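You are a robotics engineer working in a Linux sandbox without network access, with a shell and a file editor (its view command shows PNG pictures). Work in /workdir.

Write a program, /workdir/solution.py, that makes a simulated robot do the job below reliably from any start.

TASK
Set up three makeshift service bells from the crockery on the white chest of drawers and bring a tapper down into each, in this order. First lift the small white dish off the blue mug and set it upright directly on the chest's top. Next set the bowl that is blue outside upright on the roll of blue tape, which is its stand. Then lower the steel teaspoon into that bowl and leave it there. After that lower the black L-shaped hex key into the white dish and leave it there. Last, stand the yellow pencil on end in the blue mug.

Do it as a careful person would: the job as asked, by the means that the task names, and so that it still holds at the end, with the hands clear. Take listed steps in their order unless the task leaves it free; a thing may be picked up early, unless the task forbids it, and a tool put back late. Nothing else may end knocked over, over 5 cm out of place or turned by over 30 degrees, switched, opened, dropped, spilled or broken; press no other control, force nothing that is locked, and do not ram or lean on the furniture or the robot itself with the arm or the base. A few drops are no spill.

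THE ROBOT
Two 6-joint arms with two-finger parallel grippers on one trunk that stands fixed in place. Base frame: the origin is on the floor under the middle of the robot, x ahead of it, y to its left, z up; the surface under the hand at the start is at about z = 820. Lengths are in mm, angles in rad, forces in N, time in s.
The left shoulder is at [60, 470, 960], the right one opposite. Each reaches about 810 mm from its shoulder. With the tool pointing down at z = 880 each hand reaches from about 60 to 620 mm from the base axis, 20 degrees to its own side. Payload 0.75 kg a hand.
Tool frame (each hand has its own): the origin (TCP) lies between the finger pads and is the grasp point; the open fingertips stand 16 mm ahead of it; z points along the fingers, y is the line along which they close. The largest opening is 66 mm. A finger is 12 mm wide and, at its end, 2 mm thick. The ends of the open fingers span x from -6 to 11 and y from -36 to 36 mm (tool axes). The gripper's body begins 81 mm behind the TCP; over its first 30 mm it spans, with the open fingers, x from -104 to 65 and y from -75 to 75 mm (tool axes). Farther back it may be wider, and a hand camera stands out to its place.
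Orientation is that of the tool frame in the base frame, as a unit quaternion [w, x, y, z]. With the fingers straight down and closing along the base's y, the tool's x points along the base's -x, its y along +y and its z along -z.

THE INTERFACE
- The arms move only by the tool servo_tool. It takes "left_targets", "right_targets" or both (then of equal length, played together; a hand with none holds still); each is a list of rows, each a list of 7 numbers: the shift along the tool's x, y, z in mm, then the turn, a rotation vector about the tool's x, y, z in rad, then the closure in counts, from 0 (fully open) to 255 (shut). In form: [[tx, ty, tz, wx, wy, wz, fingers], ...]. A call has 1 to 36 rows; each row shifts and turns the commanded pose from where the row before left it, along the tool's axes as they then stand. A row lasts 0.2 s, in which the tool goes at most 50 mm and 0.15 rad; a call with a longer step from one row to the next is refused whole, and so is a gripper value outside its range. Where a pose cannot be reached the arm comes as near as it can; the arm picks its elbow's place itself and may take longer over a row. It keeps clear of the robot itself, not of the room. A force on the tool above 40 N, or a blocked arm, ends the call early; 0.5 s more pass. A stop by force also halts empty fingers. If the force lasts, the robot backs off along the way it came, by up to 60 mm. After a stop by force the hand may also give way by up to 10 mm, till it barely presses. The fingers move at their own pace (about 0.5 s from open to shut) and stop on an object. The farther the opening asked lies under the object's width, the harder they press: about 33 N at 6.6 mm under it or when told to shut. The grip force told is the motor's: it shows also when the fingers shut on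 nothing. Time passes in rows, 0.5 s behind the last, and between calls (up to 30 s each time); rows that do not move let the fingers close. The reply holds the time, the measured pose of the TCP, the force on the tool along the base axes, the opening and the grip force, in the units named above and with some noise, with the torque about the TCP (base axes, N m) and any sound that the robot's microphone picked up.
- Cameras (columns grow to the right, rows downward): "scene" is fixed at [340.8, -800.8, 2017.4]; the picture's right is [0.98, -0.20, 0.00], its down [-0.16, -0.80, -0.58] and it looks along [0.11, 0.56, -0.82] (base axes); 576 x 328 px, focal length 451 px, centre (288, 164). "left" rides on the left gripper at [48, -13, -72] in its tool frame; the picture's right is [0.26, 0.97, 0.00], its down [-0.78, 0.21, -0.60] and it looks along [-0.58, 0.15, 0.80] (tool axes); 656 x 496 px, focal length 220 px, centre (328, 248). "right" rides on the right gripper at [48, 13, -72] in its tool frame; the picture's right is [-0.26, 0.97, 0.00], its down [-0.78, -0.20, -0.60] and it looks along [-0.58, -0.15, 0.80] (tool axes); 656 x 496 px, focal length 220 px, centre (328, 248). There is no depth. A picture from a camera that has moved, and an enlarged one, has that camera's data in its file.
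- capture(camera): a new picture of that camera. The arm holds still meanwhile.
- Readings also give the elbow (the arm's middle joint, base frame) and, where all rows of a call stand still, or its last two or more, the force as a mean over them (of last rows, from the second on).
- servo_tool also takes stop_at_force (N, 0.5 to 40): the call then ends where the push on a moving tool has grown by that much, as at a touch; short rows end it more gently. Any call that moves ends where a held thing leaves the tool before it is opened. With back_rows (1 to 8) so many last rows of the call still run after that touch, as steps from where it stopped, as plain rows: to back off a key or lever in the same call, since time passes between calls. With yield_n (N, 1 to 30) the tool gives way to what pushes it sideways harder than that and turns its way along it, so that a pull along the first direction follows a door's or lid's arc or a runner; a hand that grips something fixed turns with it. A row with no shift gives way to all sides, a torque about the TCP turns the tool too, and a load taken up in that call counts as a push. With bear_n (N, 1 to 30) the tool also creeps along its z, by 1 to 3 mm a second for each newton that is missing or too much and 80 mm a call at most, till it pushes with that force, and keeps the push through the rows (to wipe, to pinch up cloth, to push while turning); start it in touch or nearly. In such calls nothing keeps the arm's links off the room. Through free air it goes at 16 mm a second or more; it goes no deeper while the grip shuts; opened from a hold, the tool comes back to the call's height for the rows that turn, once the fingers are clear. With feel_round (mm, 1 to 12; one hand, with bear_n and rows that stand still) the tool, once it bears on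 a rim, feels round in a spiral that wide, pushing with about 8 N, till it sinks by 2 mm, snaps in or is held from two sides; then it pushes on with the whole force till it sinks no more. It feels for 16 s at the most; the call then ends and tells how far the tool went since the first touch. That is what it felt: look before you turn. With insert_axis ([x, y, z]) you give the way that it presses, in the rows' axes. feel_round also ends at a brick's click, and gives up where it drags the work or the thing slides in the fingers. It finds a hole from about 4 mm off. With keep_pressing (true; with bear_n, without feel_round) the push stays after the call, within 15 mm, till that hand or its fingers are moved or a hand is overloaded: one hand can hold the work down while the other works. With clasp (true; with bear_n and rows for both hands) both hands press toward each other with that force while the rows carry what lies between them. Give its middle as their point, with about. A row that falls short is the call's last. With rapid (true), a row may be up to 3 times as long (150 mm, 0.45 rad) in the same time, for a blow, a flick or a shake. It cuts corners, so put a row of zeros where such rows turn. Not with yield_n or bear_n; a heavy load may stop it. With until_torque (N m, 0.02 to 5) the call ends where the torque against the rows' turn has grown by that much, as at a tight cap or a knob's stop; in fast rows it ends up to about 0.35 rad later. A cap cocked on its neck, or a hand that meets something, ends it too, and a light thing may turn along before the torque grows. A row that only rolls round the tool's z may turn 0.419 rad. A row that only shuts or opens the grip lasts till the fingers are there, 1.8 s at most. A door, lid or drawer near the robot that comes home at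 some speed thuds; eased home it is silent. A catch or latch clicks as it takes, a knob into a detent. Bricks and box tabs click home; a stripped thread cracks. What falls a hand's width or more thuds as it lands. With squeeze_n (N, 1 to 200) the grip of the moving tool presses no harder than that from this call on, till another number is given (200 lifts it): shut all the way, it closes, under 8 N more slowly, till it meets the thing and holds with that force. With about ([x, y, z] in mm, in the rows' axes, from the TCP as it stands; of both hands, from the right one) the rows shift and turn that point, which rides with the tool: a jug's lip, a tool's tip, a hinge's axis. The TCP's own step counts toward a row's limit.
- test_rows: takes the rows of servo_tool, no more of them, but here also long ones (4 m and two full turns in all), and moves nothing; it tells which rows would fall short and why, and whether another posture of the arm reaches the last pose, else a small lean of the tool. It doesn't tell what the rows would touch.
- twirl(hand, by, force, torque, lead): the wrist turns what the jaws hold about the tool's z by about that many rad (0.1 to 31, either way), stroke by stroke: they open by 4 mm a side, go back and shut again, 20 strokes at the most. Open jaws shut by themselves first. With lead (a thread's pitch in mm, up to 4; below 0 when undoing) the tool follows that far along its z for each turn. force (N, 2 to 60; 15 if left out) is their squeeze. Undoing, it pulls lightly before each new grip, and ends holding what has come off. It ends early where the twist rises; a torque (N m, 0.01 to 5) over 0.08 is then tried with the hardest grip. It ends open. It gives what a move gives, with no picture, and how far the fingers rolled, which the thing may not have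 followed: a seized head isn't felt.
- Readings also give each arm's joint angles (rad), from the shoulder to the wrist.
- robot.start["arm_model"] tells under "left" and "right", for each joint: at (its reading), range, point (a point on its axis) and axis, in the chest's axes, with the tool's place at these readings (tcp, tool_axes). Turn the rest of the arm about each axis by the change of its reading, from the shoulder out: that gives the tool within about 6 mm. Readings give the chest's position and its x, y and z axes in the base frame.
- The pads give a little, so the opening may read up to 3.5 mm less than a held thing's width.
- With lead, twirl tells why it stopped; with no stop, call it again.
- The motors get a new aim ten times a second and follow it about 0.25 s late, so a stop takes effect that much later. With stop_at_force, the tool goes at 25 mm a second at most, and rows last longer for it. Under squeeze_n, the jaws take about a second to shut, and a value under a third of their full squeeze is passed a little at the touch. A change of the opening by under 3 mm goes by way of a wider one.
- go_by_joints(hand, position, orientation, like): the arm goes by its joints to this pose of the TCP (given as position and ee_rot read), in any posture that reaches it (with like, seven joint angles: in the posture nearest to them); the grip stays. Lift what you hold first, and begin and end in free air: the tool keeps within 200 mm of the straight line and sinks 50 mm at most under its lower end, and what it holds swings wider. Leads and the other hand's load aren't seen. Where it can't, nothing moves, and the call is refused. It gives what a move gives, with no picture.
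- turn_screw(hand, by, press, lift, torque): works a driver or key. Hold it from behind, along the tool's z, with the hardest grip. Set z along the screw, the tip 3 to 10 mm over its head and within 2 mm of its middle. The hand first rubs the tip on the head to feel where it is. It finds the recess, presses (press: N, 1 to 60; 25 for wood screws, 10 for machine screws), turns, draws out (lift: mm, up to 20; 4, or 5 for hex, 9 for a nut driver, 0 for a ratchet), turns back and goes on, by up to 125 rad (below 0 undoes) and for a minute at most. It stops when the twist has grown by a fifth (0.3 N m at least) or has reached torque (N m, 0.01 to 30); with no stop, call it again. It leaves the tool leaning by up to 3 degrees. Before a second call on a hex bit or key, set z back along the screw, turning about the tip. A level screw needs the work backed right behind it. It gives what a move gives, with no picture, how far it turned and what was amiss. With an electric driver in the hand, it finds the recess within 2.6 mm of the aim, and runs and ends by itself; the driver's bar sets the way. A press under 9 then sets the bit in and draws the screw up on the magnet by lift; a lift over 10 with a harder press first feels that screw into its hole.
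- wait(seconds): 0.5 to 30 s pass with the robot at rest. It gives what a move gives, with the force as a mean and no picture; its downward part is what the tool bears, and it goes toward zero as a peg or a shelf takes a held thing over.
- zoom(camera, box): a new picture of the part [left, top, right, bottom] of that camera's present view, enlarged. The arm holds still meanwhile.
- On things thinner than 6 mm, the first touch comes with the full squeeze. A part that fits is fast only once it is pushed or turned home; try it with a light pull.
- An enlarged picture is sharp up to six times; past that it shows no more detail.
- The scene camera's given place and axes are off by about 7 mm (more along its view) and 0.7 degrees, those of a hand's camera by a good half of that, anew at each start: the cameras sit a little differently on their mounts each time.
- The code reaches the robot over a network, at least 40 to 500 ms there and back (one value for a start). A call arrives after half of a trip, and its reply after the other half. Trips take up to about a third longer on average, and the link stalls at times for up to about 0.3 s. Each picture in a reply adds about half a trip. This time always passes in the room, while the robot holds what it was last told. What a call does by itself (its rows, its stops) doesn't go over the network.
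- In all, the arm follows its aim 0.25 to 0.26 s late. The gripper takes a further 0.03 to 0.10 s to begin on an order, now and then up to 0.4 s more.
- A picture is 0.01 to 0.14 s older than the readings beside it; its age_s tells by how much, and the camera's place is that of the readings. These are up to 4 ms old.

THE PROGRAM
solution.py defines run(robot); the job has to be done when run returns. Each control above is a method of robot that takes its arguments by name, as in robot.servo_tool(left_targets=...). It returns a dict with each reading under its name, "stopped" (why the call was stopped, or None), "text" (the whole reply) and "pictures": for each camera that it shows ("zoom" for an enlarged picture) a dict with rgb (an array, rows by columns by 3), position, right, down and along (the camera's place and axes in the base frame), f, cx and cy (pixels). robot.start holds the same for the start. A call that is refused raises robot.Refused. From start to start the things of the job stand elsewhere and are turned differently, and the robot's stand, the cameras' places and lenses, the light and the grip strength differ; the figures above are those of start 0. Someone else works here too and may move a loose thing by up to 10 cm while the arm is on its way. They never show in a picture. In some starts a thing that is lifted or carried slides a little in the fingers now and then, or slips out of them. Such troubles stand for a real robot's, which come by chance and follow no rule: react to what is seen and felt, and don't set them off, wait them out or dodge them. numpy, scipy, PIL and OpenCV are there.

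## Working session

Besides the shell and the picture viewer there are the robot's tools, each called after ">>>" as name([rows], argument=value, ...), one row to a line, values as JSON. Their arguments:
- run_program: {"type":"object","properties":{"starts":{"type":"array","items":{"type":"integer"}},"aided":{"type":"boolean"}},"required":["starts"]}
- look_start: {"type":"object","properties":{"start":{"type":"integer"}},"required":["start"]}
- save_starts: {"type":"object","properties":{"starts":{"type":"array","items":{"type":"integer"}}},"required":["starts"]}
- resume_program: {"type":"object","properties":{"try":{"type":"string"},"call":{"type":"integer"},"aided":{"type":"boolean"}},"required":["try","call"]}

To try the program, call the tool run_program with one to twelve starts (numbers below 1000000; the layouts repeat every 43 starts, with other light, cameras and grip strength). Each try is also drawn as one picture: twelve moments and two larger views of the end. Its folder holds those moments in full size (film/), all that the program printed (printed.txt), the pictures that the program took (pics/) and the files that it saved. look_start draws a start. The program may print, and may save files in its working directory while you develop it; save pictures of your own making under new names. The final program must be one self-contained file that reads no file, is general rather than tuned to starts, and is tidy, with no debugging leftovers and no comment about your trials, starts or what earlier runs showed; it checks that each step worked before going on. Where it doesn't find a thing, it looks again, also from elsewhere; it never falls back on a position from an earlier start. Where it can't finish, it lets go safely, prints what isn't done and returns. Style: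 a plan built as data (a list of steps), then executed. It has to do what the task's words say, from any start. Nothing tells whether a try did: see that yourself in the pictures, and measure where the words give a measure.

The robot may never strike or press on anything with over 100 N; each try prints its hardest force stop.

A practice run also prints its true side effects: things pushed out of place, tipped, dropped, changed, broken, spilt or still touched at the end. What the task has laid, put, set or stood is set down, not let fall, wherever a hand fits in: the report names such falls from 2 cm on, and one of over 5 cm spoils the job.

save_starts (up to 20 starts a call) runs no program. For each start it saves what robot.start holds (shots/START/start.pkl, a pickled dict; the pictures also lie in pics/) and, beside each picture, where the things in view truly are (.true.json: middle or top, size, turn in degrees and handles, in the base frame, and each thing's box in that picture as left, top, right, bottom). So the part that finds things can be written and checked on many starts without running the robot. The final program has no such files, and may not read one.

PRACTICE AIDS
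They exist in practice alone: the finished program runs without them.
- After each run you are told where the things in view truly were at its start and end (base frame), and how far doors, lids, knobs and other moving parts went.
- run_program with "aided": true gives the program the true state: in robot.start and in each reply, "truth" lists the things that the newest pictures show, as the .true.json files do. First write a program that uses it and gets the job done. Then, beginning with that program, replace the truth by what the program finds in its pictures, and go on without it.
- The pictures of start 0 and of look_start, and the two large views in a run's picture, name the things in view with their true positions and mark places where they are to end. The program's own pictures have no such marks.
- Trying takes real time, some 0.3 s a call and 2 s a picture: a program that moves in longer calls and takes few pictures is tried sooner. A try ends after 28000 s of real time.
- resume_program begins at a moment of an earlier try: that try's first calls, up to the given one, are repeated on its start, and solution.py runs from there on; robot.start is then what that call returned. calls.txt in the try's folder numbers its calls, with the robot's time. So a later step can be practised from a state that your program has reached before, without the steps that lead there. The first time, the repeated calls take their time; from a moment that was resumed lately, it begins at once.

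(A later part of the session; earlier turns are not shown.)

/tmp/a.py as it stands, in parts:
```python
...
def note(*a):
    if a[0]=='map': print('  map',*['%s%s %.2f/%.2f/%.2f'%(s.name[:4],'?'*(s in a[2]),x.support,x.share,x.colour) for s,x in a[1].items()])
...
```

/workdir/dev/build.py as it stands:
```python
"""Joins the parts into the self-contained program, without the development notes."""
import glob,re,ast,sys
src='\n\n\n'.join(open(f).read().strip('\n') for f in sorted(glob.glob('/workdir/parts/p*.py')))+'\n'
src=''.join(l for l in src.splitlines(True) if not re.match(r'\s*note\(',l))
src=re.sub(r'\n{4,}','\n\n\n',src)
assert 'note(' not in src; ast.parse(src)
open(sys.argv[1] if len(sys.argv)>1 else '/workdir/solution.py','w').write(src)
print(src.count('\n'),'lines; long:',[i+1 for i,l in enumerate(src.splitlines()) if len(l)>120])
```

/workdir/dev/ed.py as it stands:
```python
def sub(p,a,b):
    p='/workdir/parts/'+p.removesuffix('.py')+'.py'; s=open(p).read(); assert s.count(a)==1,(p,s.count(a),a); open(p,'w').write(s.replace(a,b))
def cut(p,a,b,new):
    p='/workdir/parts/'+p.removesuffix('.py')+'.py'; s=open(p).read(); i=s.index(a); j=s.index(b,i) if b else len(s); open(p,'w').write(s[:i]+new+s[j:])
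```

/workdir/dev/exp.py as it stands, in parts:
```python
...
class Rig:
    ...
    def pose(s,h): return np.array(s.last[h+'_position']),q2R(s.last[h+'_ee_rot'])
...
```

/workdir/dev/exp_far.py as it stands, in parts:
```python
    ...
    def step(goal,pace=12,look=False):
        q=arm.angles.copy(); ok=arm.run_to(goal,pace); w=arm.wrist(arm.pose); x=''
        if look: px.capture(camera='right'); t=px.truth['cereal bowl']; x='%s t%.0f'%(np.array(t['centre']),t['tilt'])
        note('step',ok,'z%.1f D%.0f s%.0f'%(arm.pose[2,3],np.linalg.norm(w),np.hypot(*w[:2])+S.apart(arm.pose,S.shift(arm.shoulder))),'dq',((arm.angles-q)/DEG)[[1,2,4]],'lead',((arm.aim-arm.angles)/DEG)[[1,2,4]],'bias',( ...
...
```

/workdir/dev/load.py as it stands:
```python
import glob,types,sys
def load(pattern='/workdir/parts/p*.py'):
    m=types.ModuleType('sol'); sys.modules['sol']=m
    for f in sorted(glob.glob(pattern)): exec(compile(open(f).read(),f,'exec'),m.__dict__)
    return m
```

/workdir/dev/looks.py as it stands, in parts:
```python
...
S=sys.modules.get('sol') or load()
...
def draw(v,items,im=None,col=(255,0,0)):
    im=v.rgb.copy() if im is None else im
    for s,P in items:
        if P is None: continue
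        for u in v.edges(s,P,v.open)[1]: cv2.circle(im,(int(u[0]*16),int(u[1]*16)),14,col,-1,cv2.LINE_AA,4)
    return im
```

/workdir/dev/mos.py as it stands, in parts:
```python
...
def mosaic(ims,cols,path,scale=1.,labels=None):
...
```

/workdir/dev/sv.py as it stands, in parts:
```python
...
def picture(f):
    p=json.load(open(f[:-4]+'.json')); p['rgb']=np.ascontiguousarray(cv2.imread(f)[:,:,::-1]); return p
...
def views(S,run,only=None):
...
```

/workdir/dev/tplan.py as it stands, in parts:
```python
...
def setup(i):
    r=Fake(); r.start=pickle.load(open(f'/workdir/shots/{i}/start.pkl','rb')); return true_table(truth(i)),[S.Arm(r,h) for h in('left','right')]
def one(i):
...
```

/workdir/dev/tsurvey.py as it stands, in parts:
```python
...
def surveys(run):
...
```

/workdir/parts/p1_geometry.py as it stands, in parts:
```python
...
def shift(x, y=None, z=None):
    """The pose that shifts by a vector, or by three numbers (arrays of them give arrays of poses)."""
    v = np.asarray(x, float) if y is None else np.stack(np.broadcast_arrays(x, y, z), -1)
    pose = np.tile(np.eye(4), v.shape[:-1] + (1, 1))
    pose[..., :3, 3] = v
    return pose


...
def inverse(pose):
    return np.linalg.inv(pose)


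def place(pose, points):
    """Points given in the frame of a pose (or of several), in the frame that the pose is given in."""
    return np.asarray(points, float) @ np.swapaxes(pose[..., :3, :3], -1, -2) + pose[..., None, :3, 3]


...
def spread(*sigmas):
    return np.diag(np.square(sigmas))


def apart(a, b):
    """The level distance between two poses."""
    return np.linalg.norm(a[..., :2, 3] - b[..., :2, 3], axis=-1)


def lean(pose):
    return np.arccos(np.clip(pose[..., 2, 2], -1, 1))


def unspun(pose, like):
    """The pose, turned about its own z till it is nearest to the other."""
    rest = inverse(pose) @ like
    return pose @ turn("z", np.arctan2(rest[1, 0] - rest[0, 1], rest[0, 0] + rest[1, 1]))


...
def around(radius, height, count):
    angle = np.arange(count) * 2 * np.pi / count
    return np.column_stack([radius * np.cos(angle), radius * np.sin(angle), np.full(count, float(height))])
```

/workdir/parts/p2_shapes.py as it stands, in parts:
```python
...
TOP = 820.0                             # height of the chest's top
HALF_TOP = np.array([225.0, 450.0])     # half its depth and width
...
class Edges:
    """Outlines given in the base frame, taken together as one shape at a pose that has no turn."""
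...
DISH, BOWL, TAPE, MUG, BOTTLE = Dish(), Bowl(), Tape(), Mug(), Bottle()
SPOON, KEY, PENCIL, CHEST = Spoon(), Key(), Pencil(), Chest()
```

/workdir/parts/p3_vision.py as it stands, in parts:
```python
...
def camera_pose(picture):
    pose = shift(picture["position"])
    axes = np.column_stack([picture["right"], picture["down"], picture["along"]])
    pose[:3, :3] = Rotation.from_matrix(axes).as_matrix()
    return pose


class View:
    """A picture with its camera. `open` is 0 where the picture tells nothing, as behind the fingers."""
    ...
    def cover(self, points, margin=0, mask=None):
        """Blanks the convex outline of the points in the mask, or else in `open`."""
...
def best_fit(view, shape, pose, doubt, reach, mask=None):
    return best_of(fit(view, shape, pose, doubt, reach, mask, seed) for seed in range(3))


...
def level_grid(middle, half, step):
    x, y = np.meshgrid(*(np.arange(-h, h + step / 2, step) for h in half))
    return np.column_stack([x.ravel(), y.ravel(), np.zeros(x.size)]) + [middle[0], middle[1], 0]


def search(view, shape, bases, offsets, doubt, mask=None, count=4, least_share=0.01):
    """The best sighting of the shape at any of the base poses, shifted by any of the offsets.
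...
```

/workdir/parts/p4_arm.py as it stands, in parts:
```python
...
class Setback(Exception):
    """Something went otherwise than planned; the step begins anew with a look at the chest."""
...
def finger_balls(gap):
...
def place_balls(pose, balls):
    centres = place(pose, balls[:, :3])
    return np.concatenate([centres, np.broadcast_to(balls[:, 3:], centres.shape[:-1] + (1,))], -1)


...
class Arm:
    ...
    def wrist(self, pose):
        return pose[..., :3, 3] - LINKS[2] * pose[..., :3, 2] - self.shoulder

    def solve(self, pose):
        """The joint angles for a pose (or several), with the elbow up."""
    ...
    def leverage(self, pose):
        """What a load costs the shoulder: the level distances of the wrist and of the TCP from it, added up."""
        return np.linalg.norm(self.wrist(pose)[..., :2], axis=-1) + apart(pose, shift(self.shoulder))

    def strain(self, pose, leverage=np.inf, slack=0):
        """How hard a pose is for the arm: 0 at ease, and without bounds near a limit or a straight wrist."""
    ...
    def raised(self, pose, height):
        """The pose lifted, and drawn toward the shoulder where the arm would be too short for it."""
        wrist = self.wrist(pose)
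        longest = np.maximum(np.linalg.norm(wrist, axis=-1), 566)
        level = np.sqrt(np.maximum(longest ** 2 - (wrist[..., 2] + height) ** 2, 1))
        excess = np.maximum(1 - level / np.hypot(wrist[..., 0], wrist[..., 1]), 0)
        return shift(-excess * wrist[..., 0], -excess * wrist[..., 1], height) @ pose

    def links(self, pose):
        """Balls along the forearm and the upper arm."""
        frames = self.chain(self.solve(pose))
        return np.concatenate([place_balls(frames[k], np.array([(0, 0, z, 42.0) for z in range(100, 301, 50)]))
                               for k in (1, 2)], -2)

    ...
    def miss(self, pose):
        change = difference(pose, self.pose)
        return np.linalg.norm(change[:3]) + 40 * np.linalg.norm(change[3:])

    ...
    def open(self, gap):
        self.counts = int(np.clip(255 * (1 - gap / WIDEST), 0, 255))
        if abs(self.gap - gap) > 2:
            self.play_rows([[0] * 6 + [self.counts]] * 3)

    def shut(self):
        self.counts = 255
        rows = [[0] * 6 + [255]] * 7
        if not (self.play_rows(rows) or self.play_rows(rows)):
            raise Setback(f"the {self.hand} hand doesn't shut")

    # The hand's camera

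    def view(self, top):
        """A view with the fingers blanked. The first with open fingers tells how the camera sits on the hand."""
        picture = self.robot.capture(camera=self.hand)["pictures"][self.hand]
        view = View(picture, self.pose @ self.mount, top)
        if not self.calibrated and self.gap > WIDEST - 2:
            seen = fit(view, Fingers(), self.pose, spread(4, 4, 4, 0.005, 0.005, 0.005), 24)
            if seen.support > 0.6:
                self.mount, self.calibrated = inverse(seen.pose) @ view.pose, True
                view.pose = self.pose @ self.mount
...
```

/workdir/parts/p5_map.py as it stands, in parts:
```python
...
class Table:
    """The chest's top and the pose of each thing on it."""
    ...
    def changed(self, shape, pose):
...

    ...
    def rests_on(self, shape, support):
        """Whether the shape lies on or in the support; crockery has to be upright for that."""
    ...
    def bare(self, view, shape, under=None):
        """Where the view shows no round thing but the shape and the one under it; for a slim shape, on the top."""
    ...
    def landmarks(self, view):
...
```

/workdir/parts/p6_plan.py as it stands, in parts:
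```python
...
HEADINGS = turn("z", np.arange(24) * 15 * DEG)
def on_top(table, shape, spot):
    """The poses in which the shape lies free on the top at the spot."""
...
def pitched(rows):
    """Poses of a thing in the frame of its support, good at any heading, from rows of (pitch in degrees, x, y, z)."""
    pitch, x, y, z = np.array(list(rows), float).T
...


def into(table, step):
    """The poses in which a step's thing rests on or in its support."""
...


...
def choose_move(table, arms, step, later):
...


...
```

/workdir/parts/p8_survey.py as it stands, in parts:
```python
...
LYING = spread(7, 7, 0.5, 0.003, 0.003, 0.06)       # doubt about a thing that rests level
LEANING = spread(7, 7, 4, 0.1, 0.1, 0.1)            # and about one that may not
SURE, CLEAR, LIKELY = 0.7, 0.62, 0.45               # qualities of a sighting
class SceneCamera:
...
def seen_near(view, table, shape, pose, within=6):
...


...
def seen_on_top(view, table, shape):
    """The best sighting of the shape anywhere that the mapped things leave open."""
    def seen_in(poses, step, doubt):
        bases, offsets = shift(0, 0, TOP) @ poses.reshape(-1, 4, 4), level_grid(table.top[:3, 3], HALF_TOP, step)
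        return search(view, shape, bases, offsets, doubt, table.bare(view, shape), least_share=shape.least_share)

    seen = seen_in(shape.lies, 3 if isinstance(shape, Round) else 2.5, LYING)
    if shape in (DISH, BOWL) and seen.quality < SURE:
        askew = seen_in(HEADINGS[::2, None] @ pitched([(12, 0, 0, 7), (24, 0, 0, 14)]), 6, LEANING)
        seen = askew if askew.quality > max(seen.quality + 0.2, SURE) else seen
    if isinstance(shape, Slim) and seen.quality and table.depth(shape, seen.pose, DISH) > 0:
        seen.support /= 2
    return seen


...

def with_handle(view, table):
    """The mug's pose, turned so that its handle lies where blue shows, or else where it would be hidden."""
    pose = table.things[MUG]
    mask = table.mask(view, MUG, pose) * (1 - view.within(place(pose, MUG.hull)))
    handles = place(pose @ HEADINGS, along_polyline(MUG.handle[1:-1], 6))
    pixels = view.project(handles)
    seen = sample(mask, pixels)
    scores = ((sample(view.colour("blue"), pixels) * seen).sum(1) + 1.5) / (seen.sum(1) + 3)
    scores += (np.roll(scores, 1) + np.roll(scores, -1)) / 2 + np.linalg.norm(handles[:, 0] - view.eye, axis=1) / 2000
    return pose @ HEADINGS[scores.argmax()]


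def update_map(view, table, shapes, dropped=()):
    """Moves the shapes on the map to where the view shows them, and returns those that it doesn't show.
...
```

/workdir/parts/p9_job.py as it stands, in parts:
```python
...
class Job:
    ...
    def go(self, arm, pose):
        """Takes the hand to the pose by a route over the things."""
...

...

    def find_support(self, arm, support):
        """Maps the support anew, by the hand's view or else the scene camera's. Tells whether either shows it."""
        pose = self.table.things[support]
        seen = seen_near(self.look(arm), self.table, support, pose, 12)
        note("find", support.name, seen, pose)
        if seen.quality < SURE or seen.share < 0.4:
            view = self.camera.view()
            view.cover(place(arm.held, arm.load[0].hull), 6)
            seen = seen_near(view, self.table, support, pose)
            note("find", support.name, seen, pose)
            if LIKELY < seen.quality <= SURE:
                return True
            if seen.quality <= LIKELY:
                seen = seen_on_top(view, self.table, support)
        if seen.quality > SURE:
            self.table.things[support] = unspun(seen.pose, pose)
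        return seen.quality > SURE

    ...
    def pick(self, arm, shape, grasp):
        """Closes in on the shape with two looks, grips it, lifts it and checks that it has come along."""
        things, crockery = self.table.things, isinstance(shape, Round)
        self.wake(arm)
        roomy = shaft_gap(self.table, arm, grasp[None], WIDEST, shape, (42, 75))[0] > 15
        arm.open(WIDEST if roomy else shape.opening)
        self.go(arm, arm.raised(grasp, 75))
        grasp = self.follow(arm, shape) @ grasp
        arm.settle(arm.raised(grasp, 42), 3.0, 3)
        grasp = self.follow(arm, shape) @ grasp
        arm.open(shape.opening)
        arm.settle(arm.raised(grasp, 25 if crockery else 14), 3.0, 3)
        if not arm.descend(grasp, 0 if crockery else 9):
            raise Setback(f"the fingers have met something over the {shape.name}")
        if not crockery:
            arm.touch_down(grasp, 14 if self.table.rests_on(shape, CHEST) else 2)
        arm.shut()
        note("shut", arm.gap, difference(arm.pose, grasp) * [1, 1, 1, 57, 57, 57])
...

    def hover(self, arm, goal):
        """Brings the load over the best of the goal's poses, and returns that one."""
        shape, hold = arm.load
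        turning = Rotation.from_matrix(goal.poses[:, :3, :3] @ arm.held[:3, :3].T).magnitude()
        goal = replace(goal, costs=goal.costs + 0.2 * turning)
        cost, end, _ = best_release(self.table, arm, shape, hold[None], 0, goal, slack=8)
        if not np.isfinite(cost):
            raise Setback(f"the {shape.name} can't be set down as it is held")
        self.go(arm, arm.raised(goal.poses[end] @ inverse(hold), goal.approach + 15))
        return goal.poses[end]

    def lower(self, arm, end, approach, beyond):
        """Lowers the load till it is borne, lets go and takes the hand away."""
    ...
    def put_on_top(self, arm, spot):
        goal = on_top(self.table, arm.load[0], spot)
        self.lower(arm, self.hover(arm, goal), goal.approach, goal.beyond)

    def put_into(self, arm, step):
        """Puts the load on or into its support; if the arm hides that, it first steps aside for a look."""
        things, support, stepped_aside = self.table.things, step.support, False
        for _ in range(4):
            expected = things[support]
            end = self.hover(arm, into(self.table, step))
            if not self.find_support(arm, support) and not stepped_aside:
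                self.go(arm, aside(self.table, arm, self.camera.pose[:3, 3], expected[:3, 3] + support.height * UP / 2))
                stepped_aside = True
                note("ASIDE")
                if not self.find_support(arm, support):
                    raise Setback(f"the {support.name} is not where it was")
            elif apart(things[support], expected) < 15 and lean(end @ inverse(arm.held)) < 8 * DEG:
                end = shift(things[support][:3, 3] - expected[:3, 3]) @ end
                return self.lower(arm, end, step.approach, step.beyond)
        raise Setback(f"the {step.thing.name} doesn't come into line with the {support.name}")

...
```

View /workdir/out/s216.png

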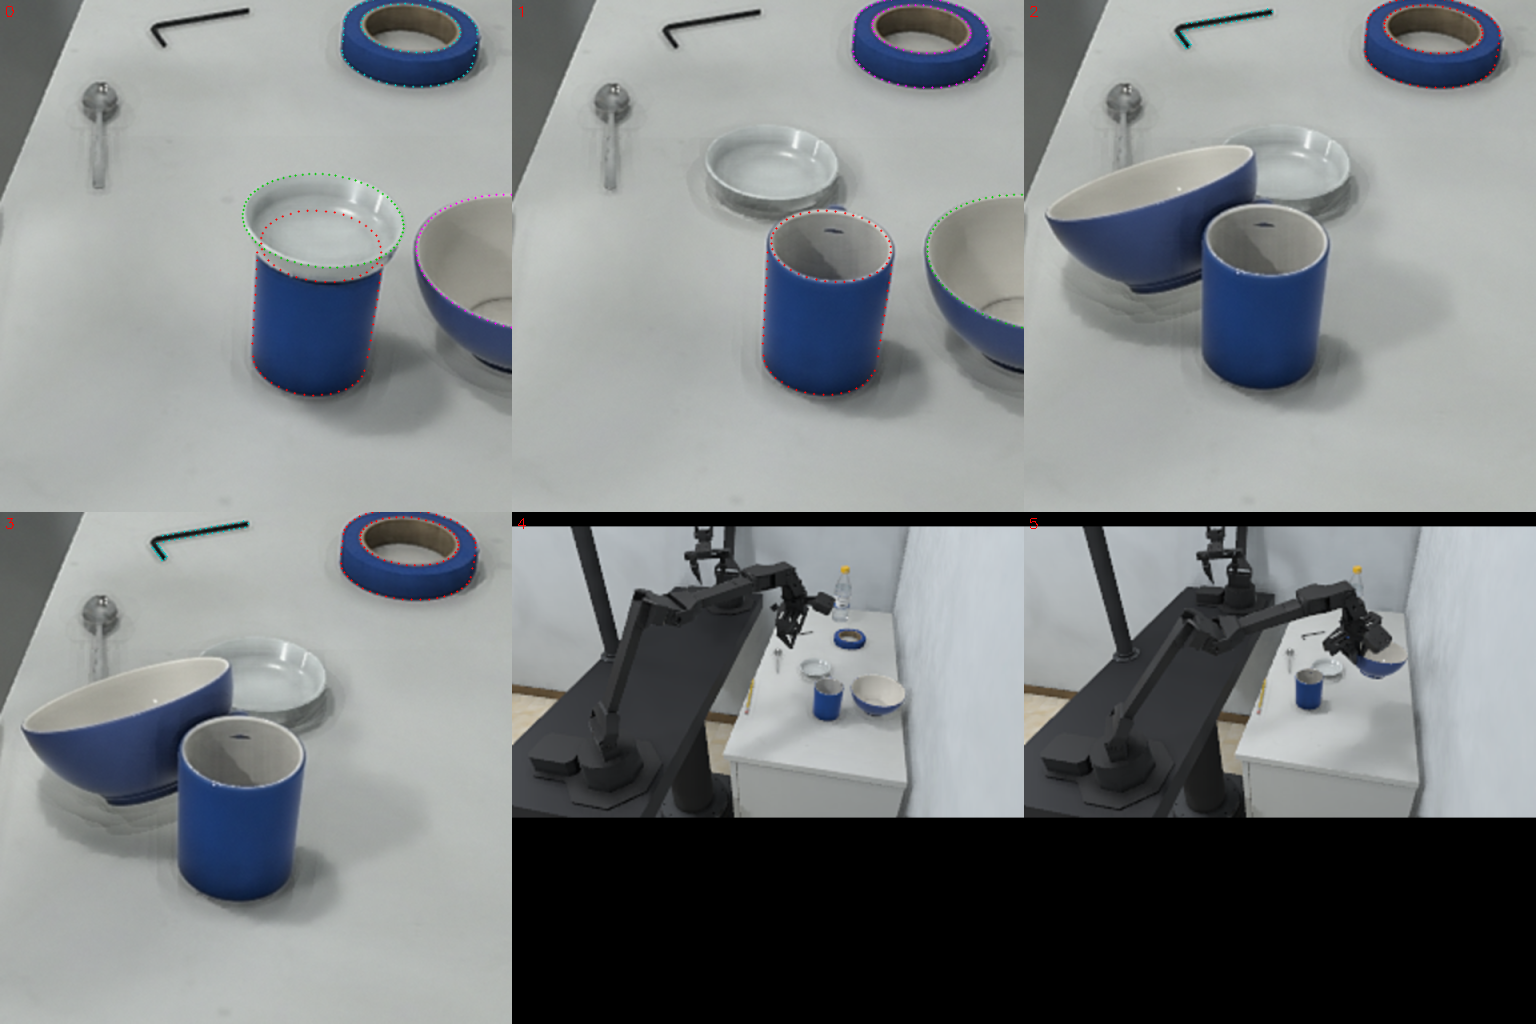

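```bash
cd /workdir; grep -n "least_share\|^MUG\|^BOWL\|^DISH\|^TAPE\|^BOTTLE\|def unspun" -A1 parts/p1_geometry.py parts/p2_shapes.py | cut -c1-170; cat > dev/t216b.py <<'E'
import sys; sys.path.insert(0,'/workdir/dev')
from looks import *; import sv,pickle
def show(tag,x): print(tag,'%.2f(%.2f/%.2f/%.2f)'%(x.quality,x.support,x.share,x.colour),x.pose is not None and (x.pose[:3,3],round(np.degrees(S.lean(x.pose)))))
t=None; ims=[]
for n,v,cam in sv.views(S,'048_start216',[6,66,147]):
    t=t or S.Table(cam.top)
    for sh in(S.ROUND_THINGS,): S.update_map(v,t,sh)
    if n==66:
        p=sv.picture('runs/048_start216/pics/074_right.png'); h=S.View(p,S.camera_pose(p),t.top)
        piv=S.shift(h.eye); x=S.best_fit(h,S.Edges(S.Table(t.top,{S.BOWL:t.things[S.BOWL]}).landmarks(h),piv),piv,S.spread(6,6,6,.05,.05,.05),30)
        h.pose=piv@S.inverse(x.pose)@h.pose; show('loc',x)
        m=S.search(h,S.MUG,[S.shift(0,0,820)],S.level_grid((500,-120),(120,120),3),S.LYING); show('mug in 074',m)
        ims.append(draw(h,[(S.MUG,m.pose)],draw(h,list(t.things.items())),(0,255,0)))
    if n==147:
        log=[]; old=S.fit
        def fit(*a,**k):
            x=old(*a,**k); log.append(x); return x
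        S.fit=fit; x=S.seen_on_top(v,t,S.BOWL); S.fit=old
        for y in log: show('   ',y)
        ims.append(sv.draw(v,[(S.BOWL,max(log,key=lambda y:y.quality).pose)],(420,-80,850),120,2))
mosaic(ims,2,'out/s216.png',1)
E
python dev/t216b.py
```

```text
parts/p1_geometry.py:87:def unspun(pose, like):
parts/p1_geometry.py-88-    """The pose, turned about its own z till it is nearest to the other."""
--
parts/p2_shapes.py:79:    least_share, leverage, berth = 0.5, np.inf, 0
parts/p2_shapes.py-80-
--
parts/p2_shapes.py:99:    least_share, leverage = 0.6, np.inf
parts/p2_shapes.py-100-    berth = 7       # extra room that everything else leaves it, as a fingertip's touch can flick it away
--
parts/p2_shapes.py:145:    least_share = 0.25
parts/p2_shapes.py-146-
--
parts/p2_shapes.py:180:    least_share = 1.0
parts/p2_shapes.py-181-
--
parts/p2_shapes.py:194:    least_share = 0.75
parts/p2_shapes.py-195-
--
parts/p2_shapes.py:287:DISH, BOWL, TAPE, MUG, BOTTLE = Dish(), Bowl(), Tape(), Mug(), Bottle()
parts/p2_shapes.py-288-SPOON, KEY, PENCIL, CHEST = Spoon(), Key(), Pencil(), Chest()
loc 0.78(0.78/1.00/1.00) (array([ 565.5, -126.5, 1017.8]), 3)
mug in 074 0.88(0.88/0.31/0.94) (array([ 464.3, -127.6,  820. ]), 0)
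    0.21(0.21/1.00/0.98) (array([377.7, 248.2, 820. ]), 0)
    0.24(0.24/1.00/0.98) (array([377.4, 328.4, 820. ]), 0)
    0.22(0.22/1.00/0.98) (array([641., 328., 820.]), 0)
    0.27(0.27/0.70/0.89) (array([432.6,   2.9, 820. ]), 0)
    0.56(0.56/0.69/0.98) (array([604.8, 348.4, 833.9]), 23)
    0.51(0.51/1.00/0.98) (array([383.5, 351.6, 835.2]), 25)
    0.57(0.57/0.61/0.97) (array([588.4, 347.9, 833.5]), 23)
    0.50(0.50/0.87/0.98) (array([626.7, 351.4, 835.4]), 25)
```

View /workdir/out/s216.png

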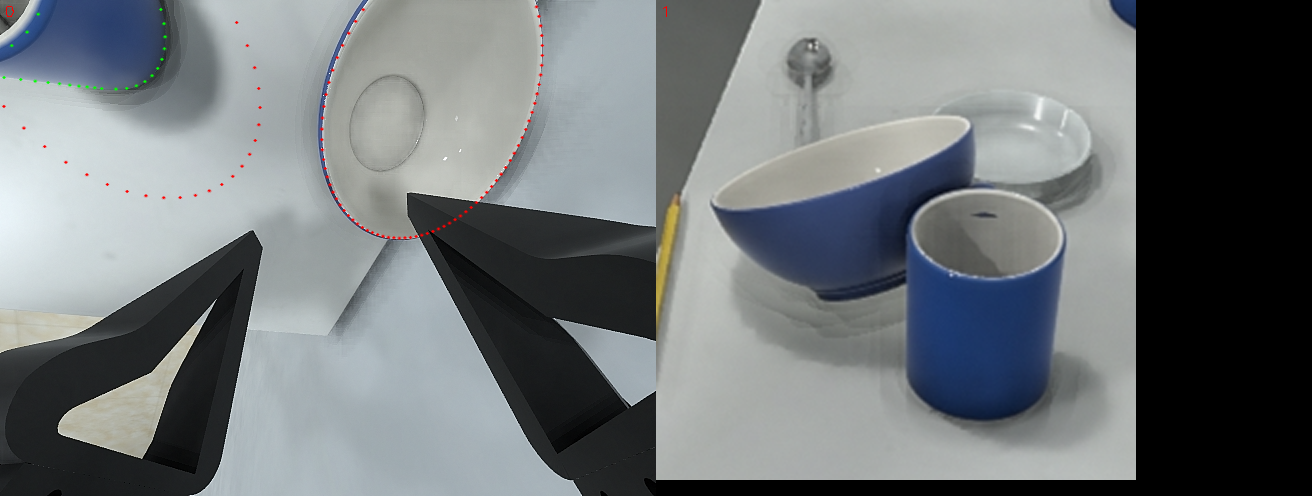

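```bash
cd /workdir; cp -r parts bak/parts_l; sed -n 76,97p parts/p2_shapes.py; sed -n 120,205p parts/p2_shapes.py; cat > dev/t216c.py <<'E'
import sys; sys.path.insert(0,'/workdir/dev')
from looks import *; import sv,pickle,time
def show(tag,x): print(tag,'%.2f(%.2f/%.2f/%.2f)'%(x.quality,x.support,x.share,x.colour),x.pose is not None and (x.pose[:3,3],round(np.degrees(S.lean(x.pose))),round(np.degrees(np.arctan2(x.pose[1,2],x.pose[0,2])))))
t=None; ims=[]
for n,v,cam in sv.views(S,'048_start216',[6,66,147]):
    t=t or S.Table(cam.top)
    S.update_map(v,t,S.ROUND_THINGS)
    if n==147:
        for row in [(12,0,0,7),(24,0,0,14),(30,0,0,16),(36,0,0,19)]:
          for grid in (S.level_grid((410,-60),(60,60),6),S.level_grid(t.top[:3,3],S.HALF_TOP,6)):
            t0=time.time()
            x=S.search(v,S.BOWL,S.shift(0,0,820)@(S.HEADINGS[::2,None]@S.pitched([row])).reshape(-1,4,4),grid,S.LEANING,t.bare(v,S.BOWL),least_share=.5); show((row,round(time.time()-t0,1)),x)
E
python dev/t216c.py
```

```text
    Its grips pinch the wall: the fingertips' radius and height, and the tool's outward and sideways lean in degrees.
    """
    lies = faces = shift(0, 0, [0])
    least_share, leverage, berth = 0.5, np.inf, 0

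    def __init__(self):
        self.section = np.array(self.section, float)
        self.radius, self.height = self.section.max(0) + self.half
        rings = along_polyline(np.column_stack([self.section, np.zeros(len(self.section))]), 14)[:, :2]
        points = np.vstack([around(r, z, max(1, int(r / 2.2))) for r, z in rings])
        self.balls = np.column_stack([points, np.full(len(points), self.half)])
        self.hull = np.vstack([around(r + self.half, z + way * self.half, 24)
                               for r, z in self.section for way in (-1, 1)])

    def distance(self, points):
        flat = np.stack([np.hypot(points[..., 0], points[..., 1]), points[..., 2]], -1)
        return to_polyline(flat, self.section) - self.half


class Slim:
    """A long thing: its spine is a line of (x, y, z, radius). It is gripped at its holds, with any of the tilts."""
    lies, faces = turn("z", np.arange(120) * 3 * DEG), shift(0, 0, [0])

    def outline(self, eye):
        return np.vstack([ring_edge(eye, 49.5, 22, LIGHT, -1, 72, side=1),
                          ring_edge(eye, 49.5, 22, LIGHT, 0, 72, side=-1)])

    def probes(self, eye):
        return [("pale", np.vstack([around(40, 22, 10), around(20, 22, 5)]))]


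class Bowl(Round):
    name = "bowl"
    section, half = [(0, 7), (30, 7), (31, 2), (31, 7), (45, 14), (57, 24), (65, 36), (70, 50), (73, 66)], 2.0
    grips = [(66.4, 40, 18, 0), (66.8, 41, 17, -15), (67.5, 43, 16, -30), (68, 44, 15, -38), (68.2, 45, 15, -45)]
    opening, thickness, leverage = 36, (6.5, 16), 1200.0

    def outline(self, eye):
        return ring_edge(eye, 73.3, 67.5, LIGHT, -1, 90)

    def probes(self, eye):
        return [("pale", np.vstack([around(64, 67, 12), around(30, 67, 6)]))]


class Tape(Round):
    name = "tape"
    section, half = [(42, 4), (51, 4), (51, 21), (42, 21), (42, 4)], 4.0
    least_share = 0.25

    def outline(self, eye):
        return np.vstack([ring_edge(eye, 55, 25, BLUE, -1, 48, side=-1), ring_edge(eye, 41, 25, BLUE, 1, 40),
                          ring_edge(eye, 55, 0.3, BLUE, -1, 48, side=1),
                          flank_edge(eye, [(55, 0), (55, 25)], BLUE, -1, 3)])

    def probes(self, eye):
        return [("blue", np.vstack([around(48, 25, 16), near_side(eye, 55, 10)])), ("not blue", around(28, 25, 8)),
                ("not blue", near_side(eye, 66, 0))]


class Mug(Round):
    name = "mug"
    section, half = [(0, 3), (36.5, 3), (36.5, 92.5)], 2.5
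    handle = np.array([(40, 0, 80), (58, 0, 81), (70, 0, 68), (71, 0, 48), (60, 0, 32), (40, 0, 26)], float)

    def __init__(self):
        super().__init__()
        self.radius = 78

    def distance(self, points):
        return np.minimum(super().distance(points), to_polyline(points, self.handle) - 8)

    def outline(self, eye):
        return np.vstack([ring_edge(eye, 37, 1.5, BLUE, -1, 40, side=1), ring_edge(eye, 37.5, 94, BLUE, 1, 40),
                          flank_edge(eye, [(37.5, 3), (39.3, 92)], BLUE, -1, 12)])

    def probes(self, eye):
        return [("bluish", np.vstack([near_side(eye, 37.5, height) for height in (12, 30, 50)]))]


class Bottle(Round):
    name = "bottle"
    section, half = [(0, 16), (16, 16), (16, 140), (0, 200)], 16.0
    least_share = 1.0

    def outline(self, eye):
        return np.vstack([ring_edge(eye, 15.5, 216, BLUE, 1, 24, side=-1),
                          ring_edge(eye, 15.5, 203, BLUE, 1, 24, side=1)])

    def probes(self, eye):
        return [("yellow", around(9, 215, 8)), ("not yellow", around(32, 212, 12))]


class Spoon(Slim):
    name = "spoon"
    spine = [(-66, 0, 2.5, 3), (-48, 0, 3, 3), (0, 0, 10, 2.5), (24, 0, 11, 2.5), (40, 0, 8, 8), (60, 0, 8, 8)]
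    holds, thickness = (-40, -30, -18, -6), (1, 11)     # the fingers may roll it onto its edge
    least_share = 0.75

    def outline(self, eye):
        angle = np.linspace(-2.7, 2.7, 24)
        head = np.column_stack([49.5 + 22 * np.cos(angle), 14.2 * np.sin(angle), np.full(24, 9.0)])
        tangents = np.column_stack([-22 * np.sin(angle), 14.2 * np.cos(angle), np.zeros(24)])
        return np.vstack([curve_edge(eye, head, tangents, head - [48, 0, 9], LIGHT, 0),
                          rod_edge(eye, (-66, 0, 2, 4.4), (-45, 0, 3, 4.4), LIGHT, 0, 4),
                          rod_edge(eye, (-42, 0, 3.3, 4.2), (18, 0, 12, 2.4), LIGHT, 0, 11),
                          end_edge(eye, (-70, 0, 2), -np.eye(3)[0], LIGHT, 0)])

    def probes(self, eye):
((12, 0, 0, 7), 0.1) 0.34(0.34/0.87/0.98) (array([387.9, -58.8, 826.9]), 19, 160)
((12, 0, 0, 7), 2.7) 0.35(0.35/0.83/0.98) (array([387.1, -56.5, 826.8]), 16, 155)
((24, 0, 0, 14), 0.1) 0.95(0.95/0.73/0.98) (array([407.8, -85.7, 830.3]), 28, 140)
((24, 0, 0, 14), 2.7) 0.57(0.57/0.61/0.97) (array([588.4, 347.9, 833.5]), 23, 94)
((30, 0, 0, 16), 0.1) 0.95(0.95/0.73/0.98) (array([408.3, -87.1, 831.5]), 28, 140)
((30, 0, 0, 16), 2.7) 0.95(0.95/0.73/0.98) (array([408.6, -88.4, 832.4]), 28, 140)
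((36, 0, 0, 19), 0.2) 0.96(0.96/0.72/0.98) (array([409.6, -92.2, 835.2]), 28, 140)
((36, 0, 0, 19), 2.9) 0.48(0.48/0.64/0.97) (array([428.3, -82.6, 837.1]), 31, 145)
```

```bash
cd /workdir; python - <<'E'
import sys; sys.path.insert(0,'dev')
from ed import sub
sub('p8_survey','''    def seen_in(poses, step, doubt):
        bases, offsets = shift(0, 0, TOP) @ poses.reshape(-1, 4, 4), level_grid(table.top[:3, 3], HALF_TOP, step)
        return search(view, shape, bases, offsets, doubt, table.bare(view, shape), least_share=shape.least_share)

    seen = seen_in(shape.lies, 3 if isinstance(shape, Round) else 2.5, LYING)
''','''    def seen_in(poses, step, doubt, count):
        bases, offsets = shift(0, 0, TOP) @ poses.reshape(-1, 4, 4), level_grid(table.top[:3, 3], HALF_TOP, step)
        return search(view, shape, bases, offsets, doubt, table.bare(view, shape), count, shape.least_share)

    seen = seen_in(shape.lies, 3 if isinstance(shape, Round) else 2.5, LYING, 4)
''')
sub('p8_survey','pitched([(12, 0, 0, 7), (24, 0, 0, 14)]), 6, LEANING)','pitched([(12, 0, 0, 7), (22, 0, 0, 13), (30, 0, 0, 16)]), 6, LEANING, 16)')
sub('p8_survey','''def with_handle(view, table):''','''def moved_things(view, table):
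    """The round things on the top that the view shows well off their places on the map, with their new poses."""
    moved = {}
    for shape, pose in table.things.items():
        if isinstance(shape, Round) and table.rests_on(shape, CHEST):
            there, proof = seen_near(view, table, shape, pose), LIKELY if shape is BOTTLE else SURE
            if there.quality < proof:
                seen = search(view, shape, [pose], level_grid((0, 0), (120, 120), 3), LYING, table.bare(view, shape),
                              least_share=shape.least_share)
                note("watch", shape.name, "%.2f/%.2f -> %.2f/%.2f" % (there.quality, there.share, seen.quality, seen.share), seen.quality and apart(seen.pose, pose))
                if seen.quality > max(proof, there.quality + 0.15) and apart(seen.pose, pose) > 15:
                    moved[shape] = unspun(seen.pose, pose)
    return moved


def with_handle(view, table):''')
sub('p4_arm','''    # The hand's camera

''','''    # The cameras

    def blank(self, view):
        """Blanks the arm and its load in a view from outside."""
        hand = place_balls(self.pose, np.vstack([self.body, finger_balls(self.gap)]))
        for ball in np.vstack([self.links(self.pose), hand]):
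            view.cover(ball[:3] + around(ball[3] + 6, 0, 12) @ view.pose[:3, :3].T)
        if self.load:
            view.cover(place(self.held, self.load[0].hull), 6)

''')
sub('p9_job','''    def find_support(self, arm, support):''','''    def watch(self, arm):
        """Maps anew what has been moved while the arm was on its way. Tells whether the scene camera shows any."""
        view = self.camera.view()
        arm.blank(view)
        moved = moved_things(view, self.table)
        self.table.things.update(moved)
        for shape in moved:
            print(f"The {shape.name} has been moved.")
        return bool(moved)

    def find_support(self, arm, support):''')
sub('p9_job','''        self.go(arm, arm.raised(grasp, 75))
''','''        self.go(arm, arm.raised(grasp, 75))
        if self.watch(arm):
            raise Setback("the move has to be planned anew")
''')
sub('p9_job','''    def hover(self, arm, goal):
        """Brings the load over the best of the goal's poses, and returns that one."""''','''    def hover(self, arm, goal, height):
        """Brings the load a little above this height over the best of the goal's poses, and returns that one."""''')
sub('p9_job','inverse(hold), goal.approach + 15))','inverse(hold), height + 15))')
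sub('p9_job','''        goal = on_top(self.table, arm.load[0], spot)
        self.lower(arm, self.hover(arm, goal), goal.approach, goal.beyond)
''','''        """Sets the load down at the spot; while it is still above the crockery, a look checks that the spot is free."""
        self.hover(arm, on_top(self.table, arm.load[0], spot), MUG.height)
        self.watch(arm)
        goal = on_top(self.table, arm.load[0], spot)
        self.lower(arm, self.hover(arm, goal, goal.approach), goal.approach, goal.beyond)
''')
sub('p9_job','end = self.hover(arm, into(self.table, step))','end = self.hover(arm, into(self.table, step), step.approach)')
sub('p9_job','''can't be set down as it is held")''','''can't be set down there as it is held")''')
E
python dev/build.py /tmp/sol_new.py; python dev/t216b.py | tail -17 | sort | tail -3; cat dev/tplan.py; nproc; ls shots | tr '\n' ' '
```

```text
1978 lines; long: []
    0.58(0.58/0.62/0.97) (array([587.5, 348.7, 833. ]), 23)
    0.59(0.59/0.56/0.97) (array([577. , 348.5, 832.9]), 23)
    0.95(0.95/0.73/0.98) (array([408.6, -88.4, 832.4]), 28)
import sys; sys.path.insert(0,'/workdir/dev'); from tsurvey import *; from tr import truth
from multiprocessing import Pool
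np.set_printoptions(precision=0)
def setup(i):
    r=Fake(); r.start=pickle.load(open(f'/workdir/shots/{i}/start.pkl','rb')); return true_table(truth(i)),[S.Arm(r,h) for h in('left','right')]
def one(i):
    t,arms=setup(i); out=[]; t0=time.time()
    for k,step in enumerate(S.PLAN):
        for n in range(3):
            m=S.choose_move(t,arms,step,S.PLAN[k+1:])
            if m.arm is None: out.append(step.thing.name+' NONE'); break
            rel=m.end@S.inverse(t.things[step.thing])@m.grasp; D=lambda p:np.linalg.norm(m.arm.wrist(p))
            if m.cost>1.2 or step.thing is S.BOWL: out.append('%s%s %.1f t%.0f/%.0f D%.0f/%.0f'%(step.thing.name[:3],m.arm.hand[0].upper(),m.cost,180-S.lean(m.grasp)/S.DEG,180-S.lean(rel)/S.DEG,D(m.grasp),D(rel))+' s%.0f/%.0f'%(m.arm.leverage(m.grasp),m.arm.leverage(rel))+'>'*(m.spot is not None))
            t=t.changed(step.thing,m.end)
            if m.spot is None or k==0: break
    return '%d (%.0fs) '%(i,time.time()-t0)+' | '.join(out)
if __name__=='__main__':
    for l in Pool(2).imap(one,[int(a) for a in sys.argv[1:]] or range(32)): print(l,flush=True)
2
0 1 10 11 12 13 14 15 151 16 17 176 18 19 2 20 21 216 22 23 24 25 26 27 28 29 3 30 300 301 302 303 304 305 306 307 308 309 31 310 311 312 313 314 315 316 317 318 319 39 4 43 44 45 46 47 48 49 5 50 51 52 53 54 55 56 57 58 59 6 60 61 62 7 8 9 
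```

```bash
cd /workdir; cat > dev/t_high.py <<'E'
import sys; sys.path.insert(0,'/workdir/dev'); from tplan import *
def one(i):
    t,arms=setup(i); out=[]
    for k,step in enumerate(S.PLAN):
        for n in range(3):
            m=S.choose_move(t,arms,step,[])
            if m.arm is None: out.append(step.thing.name+' NONE'); break
            rel=m.end@S.inverse(t.things[step.thing])@m.grasp
            if m.spot is not None:
                H=m.arm.raised(rel,110); q=m.arm.solve(H)
                out.append('%s st %.1f/%.1f bend %.2f D%.0f in%.0f lev%.0f'%(step.thing.name[:3],m.arm.strain(m.arm.raised(rel,45)),m.arm.strain(H),q[4],np.linalg.norm(m.arm.wrist(H)),S.apart(H,rel),m.arm.leverage(H)))
            t=t.changed(step.thing,m.end)
            if m.spot is None or k==0: break
    return '%d '%i+' | '.join(out)
if __name__=='__main__':
    for l in Pool(2).imap(one,range(32)): print(l,flush=True)
E
time OMP_NUM_THREADS=1 python dev/t_high.py
cat > dev/t_moved.py <<'E'
import sys; sys.path.insert(0,'/workdir/dev')
from looks import *; import sv,glob,os
from multiprocessing import Pool
def one(run):
    best={}; t=None; ns=sv.surveys(run)[:3]
    def note(*a):
        if a[0]=='watch' and a[3]>15: best[a[1]]=max(best.get(a[1],''),a[2].split('> ')[1])
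    S.note=note; miss=[]; rng=np.random.default_rng(0)
    for n,v,cam in sv.views(S,run,ns):
        t=t or S.Table(cam.top); S.update_map(v,t,S.ROUND_THINGS); o=v.open.copy()
        for s,P in list(t.things.items()):
            if not t.rests_on(s,S.CHEST): continue
            v.open=o.copy(); v.cover(S.place(P,s.hull)+rng.normal(0,15,3),6)
            miss+=['FALSE '+x.name for x in S.moved_things(v,t)]
            v.open=o.copy(); a=rng.uniform(0,7); d=rng.uniform(22,100)
            m=S.moved_things(v,t.changed(s,S.shift(d*np.cos(a),d*np.sin(a),0)@P))
            if s not in m or S.apart(m[s],P)>4 or len(m)>1: miss.append('%s@%d d%.0f %s'%(s.name,ns.index(n),d,[x.name for x in m]))
    return run,best,miss
if __name__=='__main__':
    for l in Pool(2).imap(one,[os.path.basename(d) for p in sys.argv[1:] for d in sorted(glob.glob(f'runs/{p}_*'))]): print(*l,flush=True)
E
time OMP_NUM_THREADS=1 timeout 400 python dev/t_moved.py 048 045
```

```text
0 dis st 0.0/0.0 bend 1.12 D409 in0 lev750 | hex st 0.1/0.2 bend 1.28 D566 in11 lev1122
1 dis st 0.0/0.0 bend 1.01 D465 in0 lev907 | bow st 0.1/0.2 bend 1.23 D566 in15 lev1121
2 dis st 0.0/0.0 bend 0.94 D411 in0 lev786 | bow st 0.2/0.2 bend 1.38 D566 in28 lev1090
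3 dis st 0.0/0.0 bend 1.54 D539 in0 lev998 | pen st 0.0/0.0 bend 1.35 D545 in0 lev1050
4 dis st 0.0/0.0 bend 1.00 D475 in0 lev932 | bow st 0.1/0.2 bend 1.28 D566 in15 lev1108 | spo st 0.2/0.2 bend 1.28 D566 in20 lev1122
5 dis st 0.0/0.1 bend 1.26 D556 in0 lev1096 | bow st 0.1/0.2 bend 0.96 D566 in13 lev1185
6 dis st 0.0/0.0 bend 1.22 D526 in0 lev1024 | hex st 0.0/0.2 bend 1.27 D564 in0 lev1119
7 dis st 0.0/0.0 bend 1.05 D515 in0 lev1049
8 dis st 0.0/0.0 bend 1.06 D453 in0 lev868 | bow st 0.0/0.1 bend 1.26 D561 in0 lev1098 | spo st 0.0/0.0 bend 1.21 D546 in0 lev1080
9 dis st 0.0/0.0 bend 1.32 D546 in0 lev1059 | bow st 0.0/0.0 bend 1.09 D514 in0 lev1006 | hex st 0.0/0.0 bend 1.36 D551 in0 lev1067
10 dis st 0.0/0.0 bend 1.15 D485 in0 lev940
11 dis st 0.0/0.0 bend 1.54 D522 in0 lev951
12 dis st 0.0/0.0 bend 1.19 D540 in0 lev1065 | bow st 0.2/0.2 bend 1.12 D566 in22 lev1151
13 dis st 0.0/0.0 bend 1.20 D547 in0 lev1082 | bowl NONE
14 dis st 0.0/0.0 bend 1.15 D499 in0 lev967 | bow st 0.2/0.2 bend 1.23 D566 in30 lev1120 | spo st 0.0/0.2 bend 1.37 D566 in0 lev1103 | hex st 0.1/0.2 bend 1.37 D566 in10 lev1106
15 dis st 0.2/0.2 bend 1.02 D568 in21 lev1185
16 dis st 0.0/0.1 bend 1.35 D555 in0 lev1077 | bow st 0.0/0.1 bend 1.32 D556 in0 lev1077 | hex st 0.0/0.1 bend 1.51 D558 in0 lev1052
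17 dis st 0.0/0.0 bend 1.06 D490 in0 lev960 | bow st 0.0/0.0 bend 1.23 D548 in0 lev1068
18 dis st 0.0/0.0 bend 1.25 D540 in0 lev1054 | bow st 0.0/0.1 bend 1.31 D555 in0 lev1101 | hex st 0.0/0.0 bend 1.36 D543 in0 lev1045
19 dis st 0.0/0.0 bend 1.24 D532 in0 lev1038
20 dis st 0.0/0.1 bend 1.27 D553 in0 lev1087 | bow st 0.1/0.2 bend 0.99 D566 in14 lev1170
21 dis st 0.0/0.0 bend 0.97 D390 in0 lev732
22 dis st 0.0/0.0 bend 1.08 D492 in0 lev962 | bow st 0.2/0.2 bend 1.08 D568 in25 lev1172 | spo st 0.2/0.2 bend 1.20 D566 in16 lev1149
23 dis st 0.0/0.0 bend 0.98 D352 in0 lev640
24 dis st 0.0/0.0 bend 1.65 D533 in0 lev961 | hex st 0.0/0.2 bend 1.54 D566 in5 lev1069
25 dis st 0.0/0.0 bend 1.20 D553 in0 lev1098 | bow st 0.0/0.0 bend 1.26 D542 in0 lev1045 | hex st 0.0/0.0 bend 1.23 D546 in0 lev1076
26 dis st 0.0/0.0 bend 1.12 D522 in0 lev1032 | bow st 0.2/0.2 bend 1.01 D566 in23 lev1177
27 dis st 0.1/0.2 bend 0.96 D566 in6 lev1188 | hex st 0.0/0.0 bend 1.33 D495 in0 lev917
28 dis st 0.0/0.0 bend 1.59 D521 in0 lev942
29 dis st 0.0/0.0 bend 1.22 D542 in0 lev1065 | hex st 0.0/0.0 bend 1.28 D551 in0 lev1082
30 dis st 0.0/0.0 bend 1.22 D543 in0 lev1068
31 dis st 0.0/0.0 bend 1.23 D504 in0 lev966
048_start197 {'mug': '0.99/0.98', 'bowl': '1.00/0.81', 'tape': '1.00/0.84', 'bottle': '0.67/1.00', 'dish': '0.96/1.00'} []
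048_start198 {'mug': '0.99/1.00', 'bowl': '0.97/1.00', 'tape': '1.00/1.00', 'bottle': '0.66/1.00', 'dish': '0.90/1.00'} []
048_start199 {'mug': '0.99/1.00', 'bowl': '1.00/1.00', 'tape': '1.00/1.00', 'bottle': '0.67/1.00', 'dish': '0.96/1.00'} ['bowl@2 d45 []', 'bottle@2 d30 []']
048_start200 {'mug': '1.00/1.00', 'bowl': '1.00/0.91', 'tape': '1.00/0.91', 'bottle': '0.88/1.00', 'dish': '0.97/1.00'} []
048_start201 {'mug': '0.99/1.00', 'bowl': '1.00/0.86', 'tape': '1.00/0.88', 'bottle': '0.50/0.50', 'dish': '0.93/1.00'} []
048_start202 {'mug': '0.99/1.00', 'bowl': '0.98/1.00', 'tape': '1.00/1.00', 'bottle': '0.90/1.00', 'dish': '0.78/1.00'} []
048_start203 {'mug': '0.99/1.00', 'bowl': '1.00/1.00', 'tape': '1.00/1.00', 'bottle': '0.69/1.00', 'dish': '0.90/1.00'} []
048_start215 {'mug': '0.99/1.00', 'bowl': '1.00/1.00', 'tape': '1.00/1.00', 'bottle': '0.90/1.00', 'dish': '0.95/1.00'} []
048_start216 {'mug': '1.00/0.70', 'bowl': '0.82/1.00', 'tape': '1.00/1.00', 'bottle': '0.68/1.00', 'dish': '0.90/0.62'} []
048_start77 {'mug': '0.97/1.00', 'bowl': '1.00/1.00', 'tape': '1.00/1.00', 'bottle': '0.67/1.00', 'dish': '1.00/1.00'} ['mug@0 d85 []']
048_start81 {'mug': '1.00/1.00', 'bowl': '0.97/0.80', 'tape': '1.00/0.84', 'bottle': '0.78/1.00', 'dish': '0.97/1.00'} []
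048_start82 {'mug': '0.99/1.00', 'bowl': '1.00/1.00', 'tape': '1.00/1.00', 'bottle': '0.70/1.00', 'dish': '0.93/1.00'} []
045_start32 {'mug': '1.00/0.86', 'bowl': '0.91/0.78', 'tape': '0.98/0.79', 'bottle': '0.93/1.00', 'dish': '0.94/0.79'} []
045_start33 {'mug': '0.98/1.00', 'bowl': '1.00/1.00', 'tape': '1.00/1.00', 'bottle': '0.84/1.00', 'dish': '0.93/1.00'} ['mug@0 d85 []', 'tape@2 d45 []']
045_start34 {'mug': '0.98/1.00', 'bowl': '1.00/1.00', 'tape': '1.00/1.00', 'bottle': '0.67/1.00', 'dish': '0.97/1.00'} []
045_start35 {'mug': '1.00/1.00', 'bowl': '1.00/0.81', 'tape': '1.00/0.84', 'bottle': '0.67/1.00', 'dish': '0.91/1.00'} ["bottle@1 d50 ['bottle']"]
045_start36 {'mug': '0.99/1.00', 'bowl': '0.98/0.97', 'tape': '1.00/0.97', 'bottle': '0.82/1.00', 'dish': '0.96/1.00'} []
045_start37 {'mug': '1.00/1.00', 'bowl': '1.00/0.81', 'tape': '1.00/0.85', 'bottle': '0.72/1.00', 'dish': '0.96/1.00'} []
045_start38 {'mug': '0.99/1.00', 'bowl': '0.83/1.00', 'tape': '1.00/1.00', 'bottle': '0.94/1.00', 'dish': '0.98/1.00'} []
045_start39 {'mug': '0.99/1.00', 'bowl': '1.00/1.00', 'tape': '1.00/1.00', 'bottle': '0.67/1.00', 'dish': '0.85/1.00'} []
045_start40 {'mug': '0.99/1.00', 'bowl': '1.00/1.00', 'tape': '1.00/1.00', 'bottle': '0.91/1.00', 'dish': '0.88/1.00'} []
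045_start41 {'mug': '1.00/1.00', 'bowl': '1.00/1.00', 'tape': '1.00/1.00', 'bottle': '0.70/1.00', 'dish': '0.98/1.00'} []
045_start42 {'mug': '1.00/1.00', 'bowl': '1.00/0.92', 'tape': '1.00/0.91', 'bottle': '0.71/1.00', 'dish': '0.95/1.00'} []
real	0m27.249s
user	0m48.930s
sys	0m0.964s

real	3m54.364s
user	6m52.090s
sys	0m6.643s
```

```bash
cd /workdir; python dev/build.py && cp solution.py bak/solution_fallback10.py && python -c "import solution" && python -m pyflakes solution.py 2>&1 | head
```

```text
1978 lines; long: []
python3.13: No module named pyflakes
```

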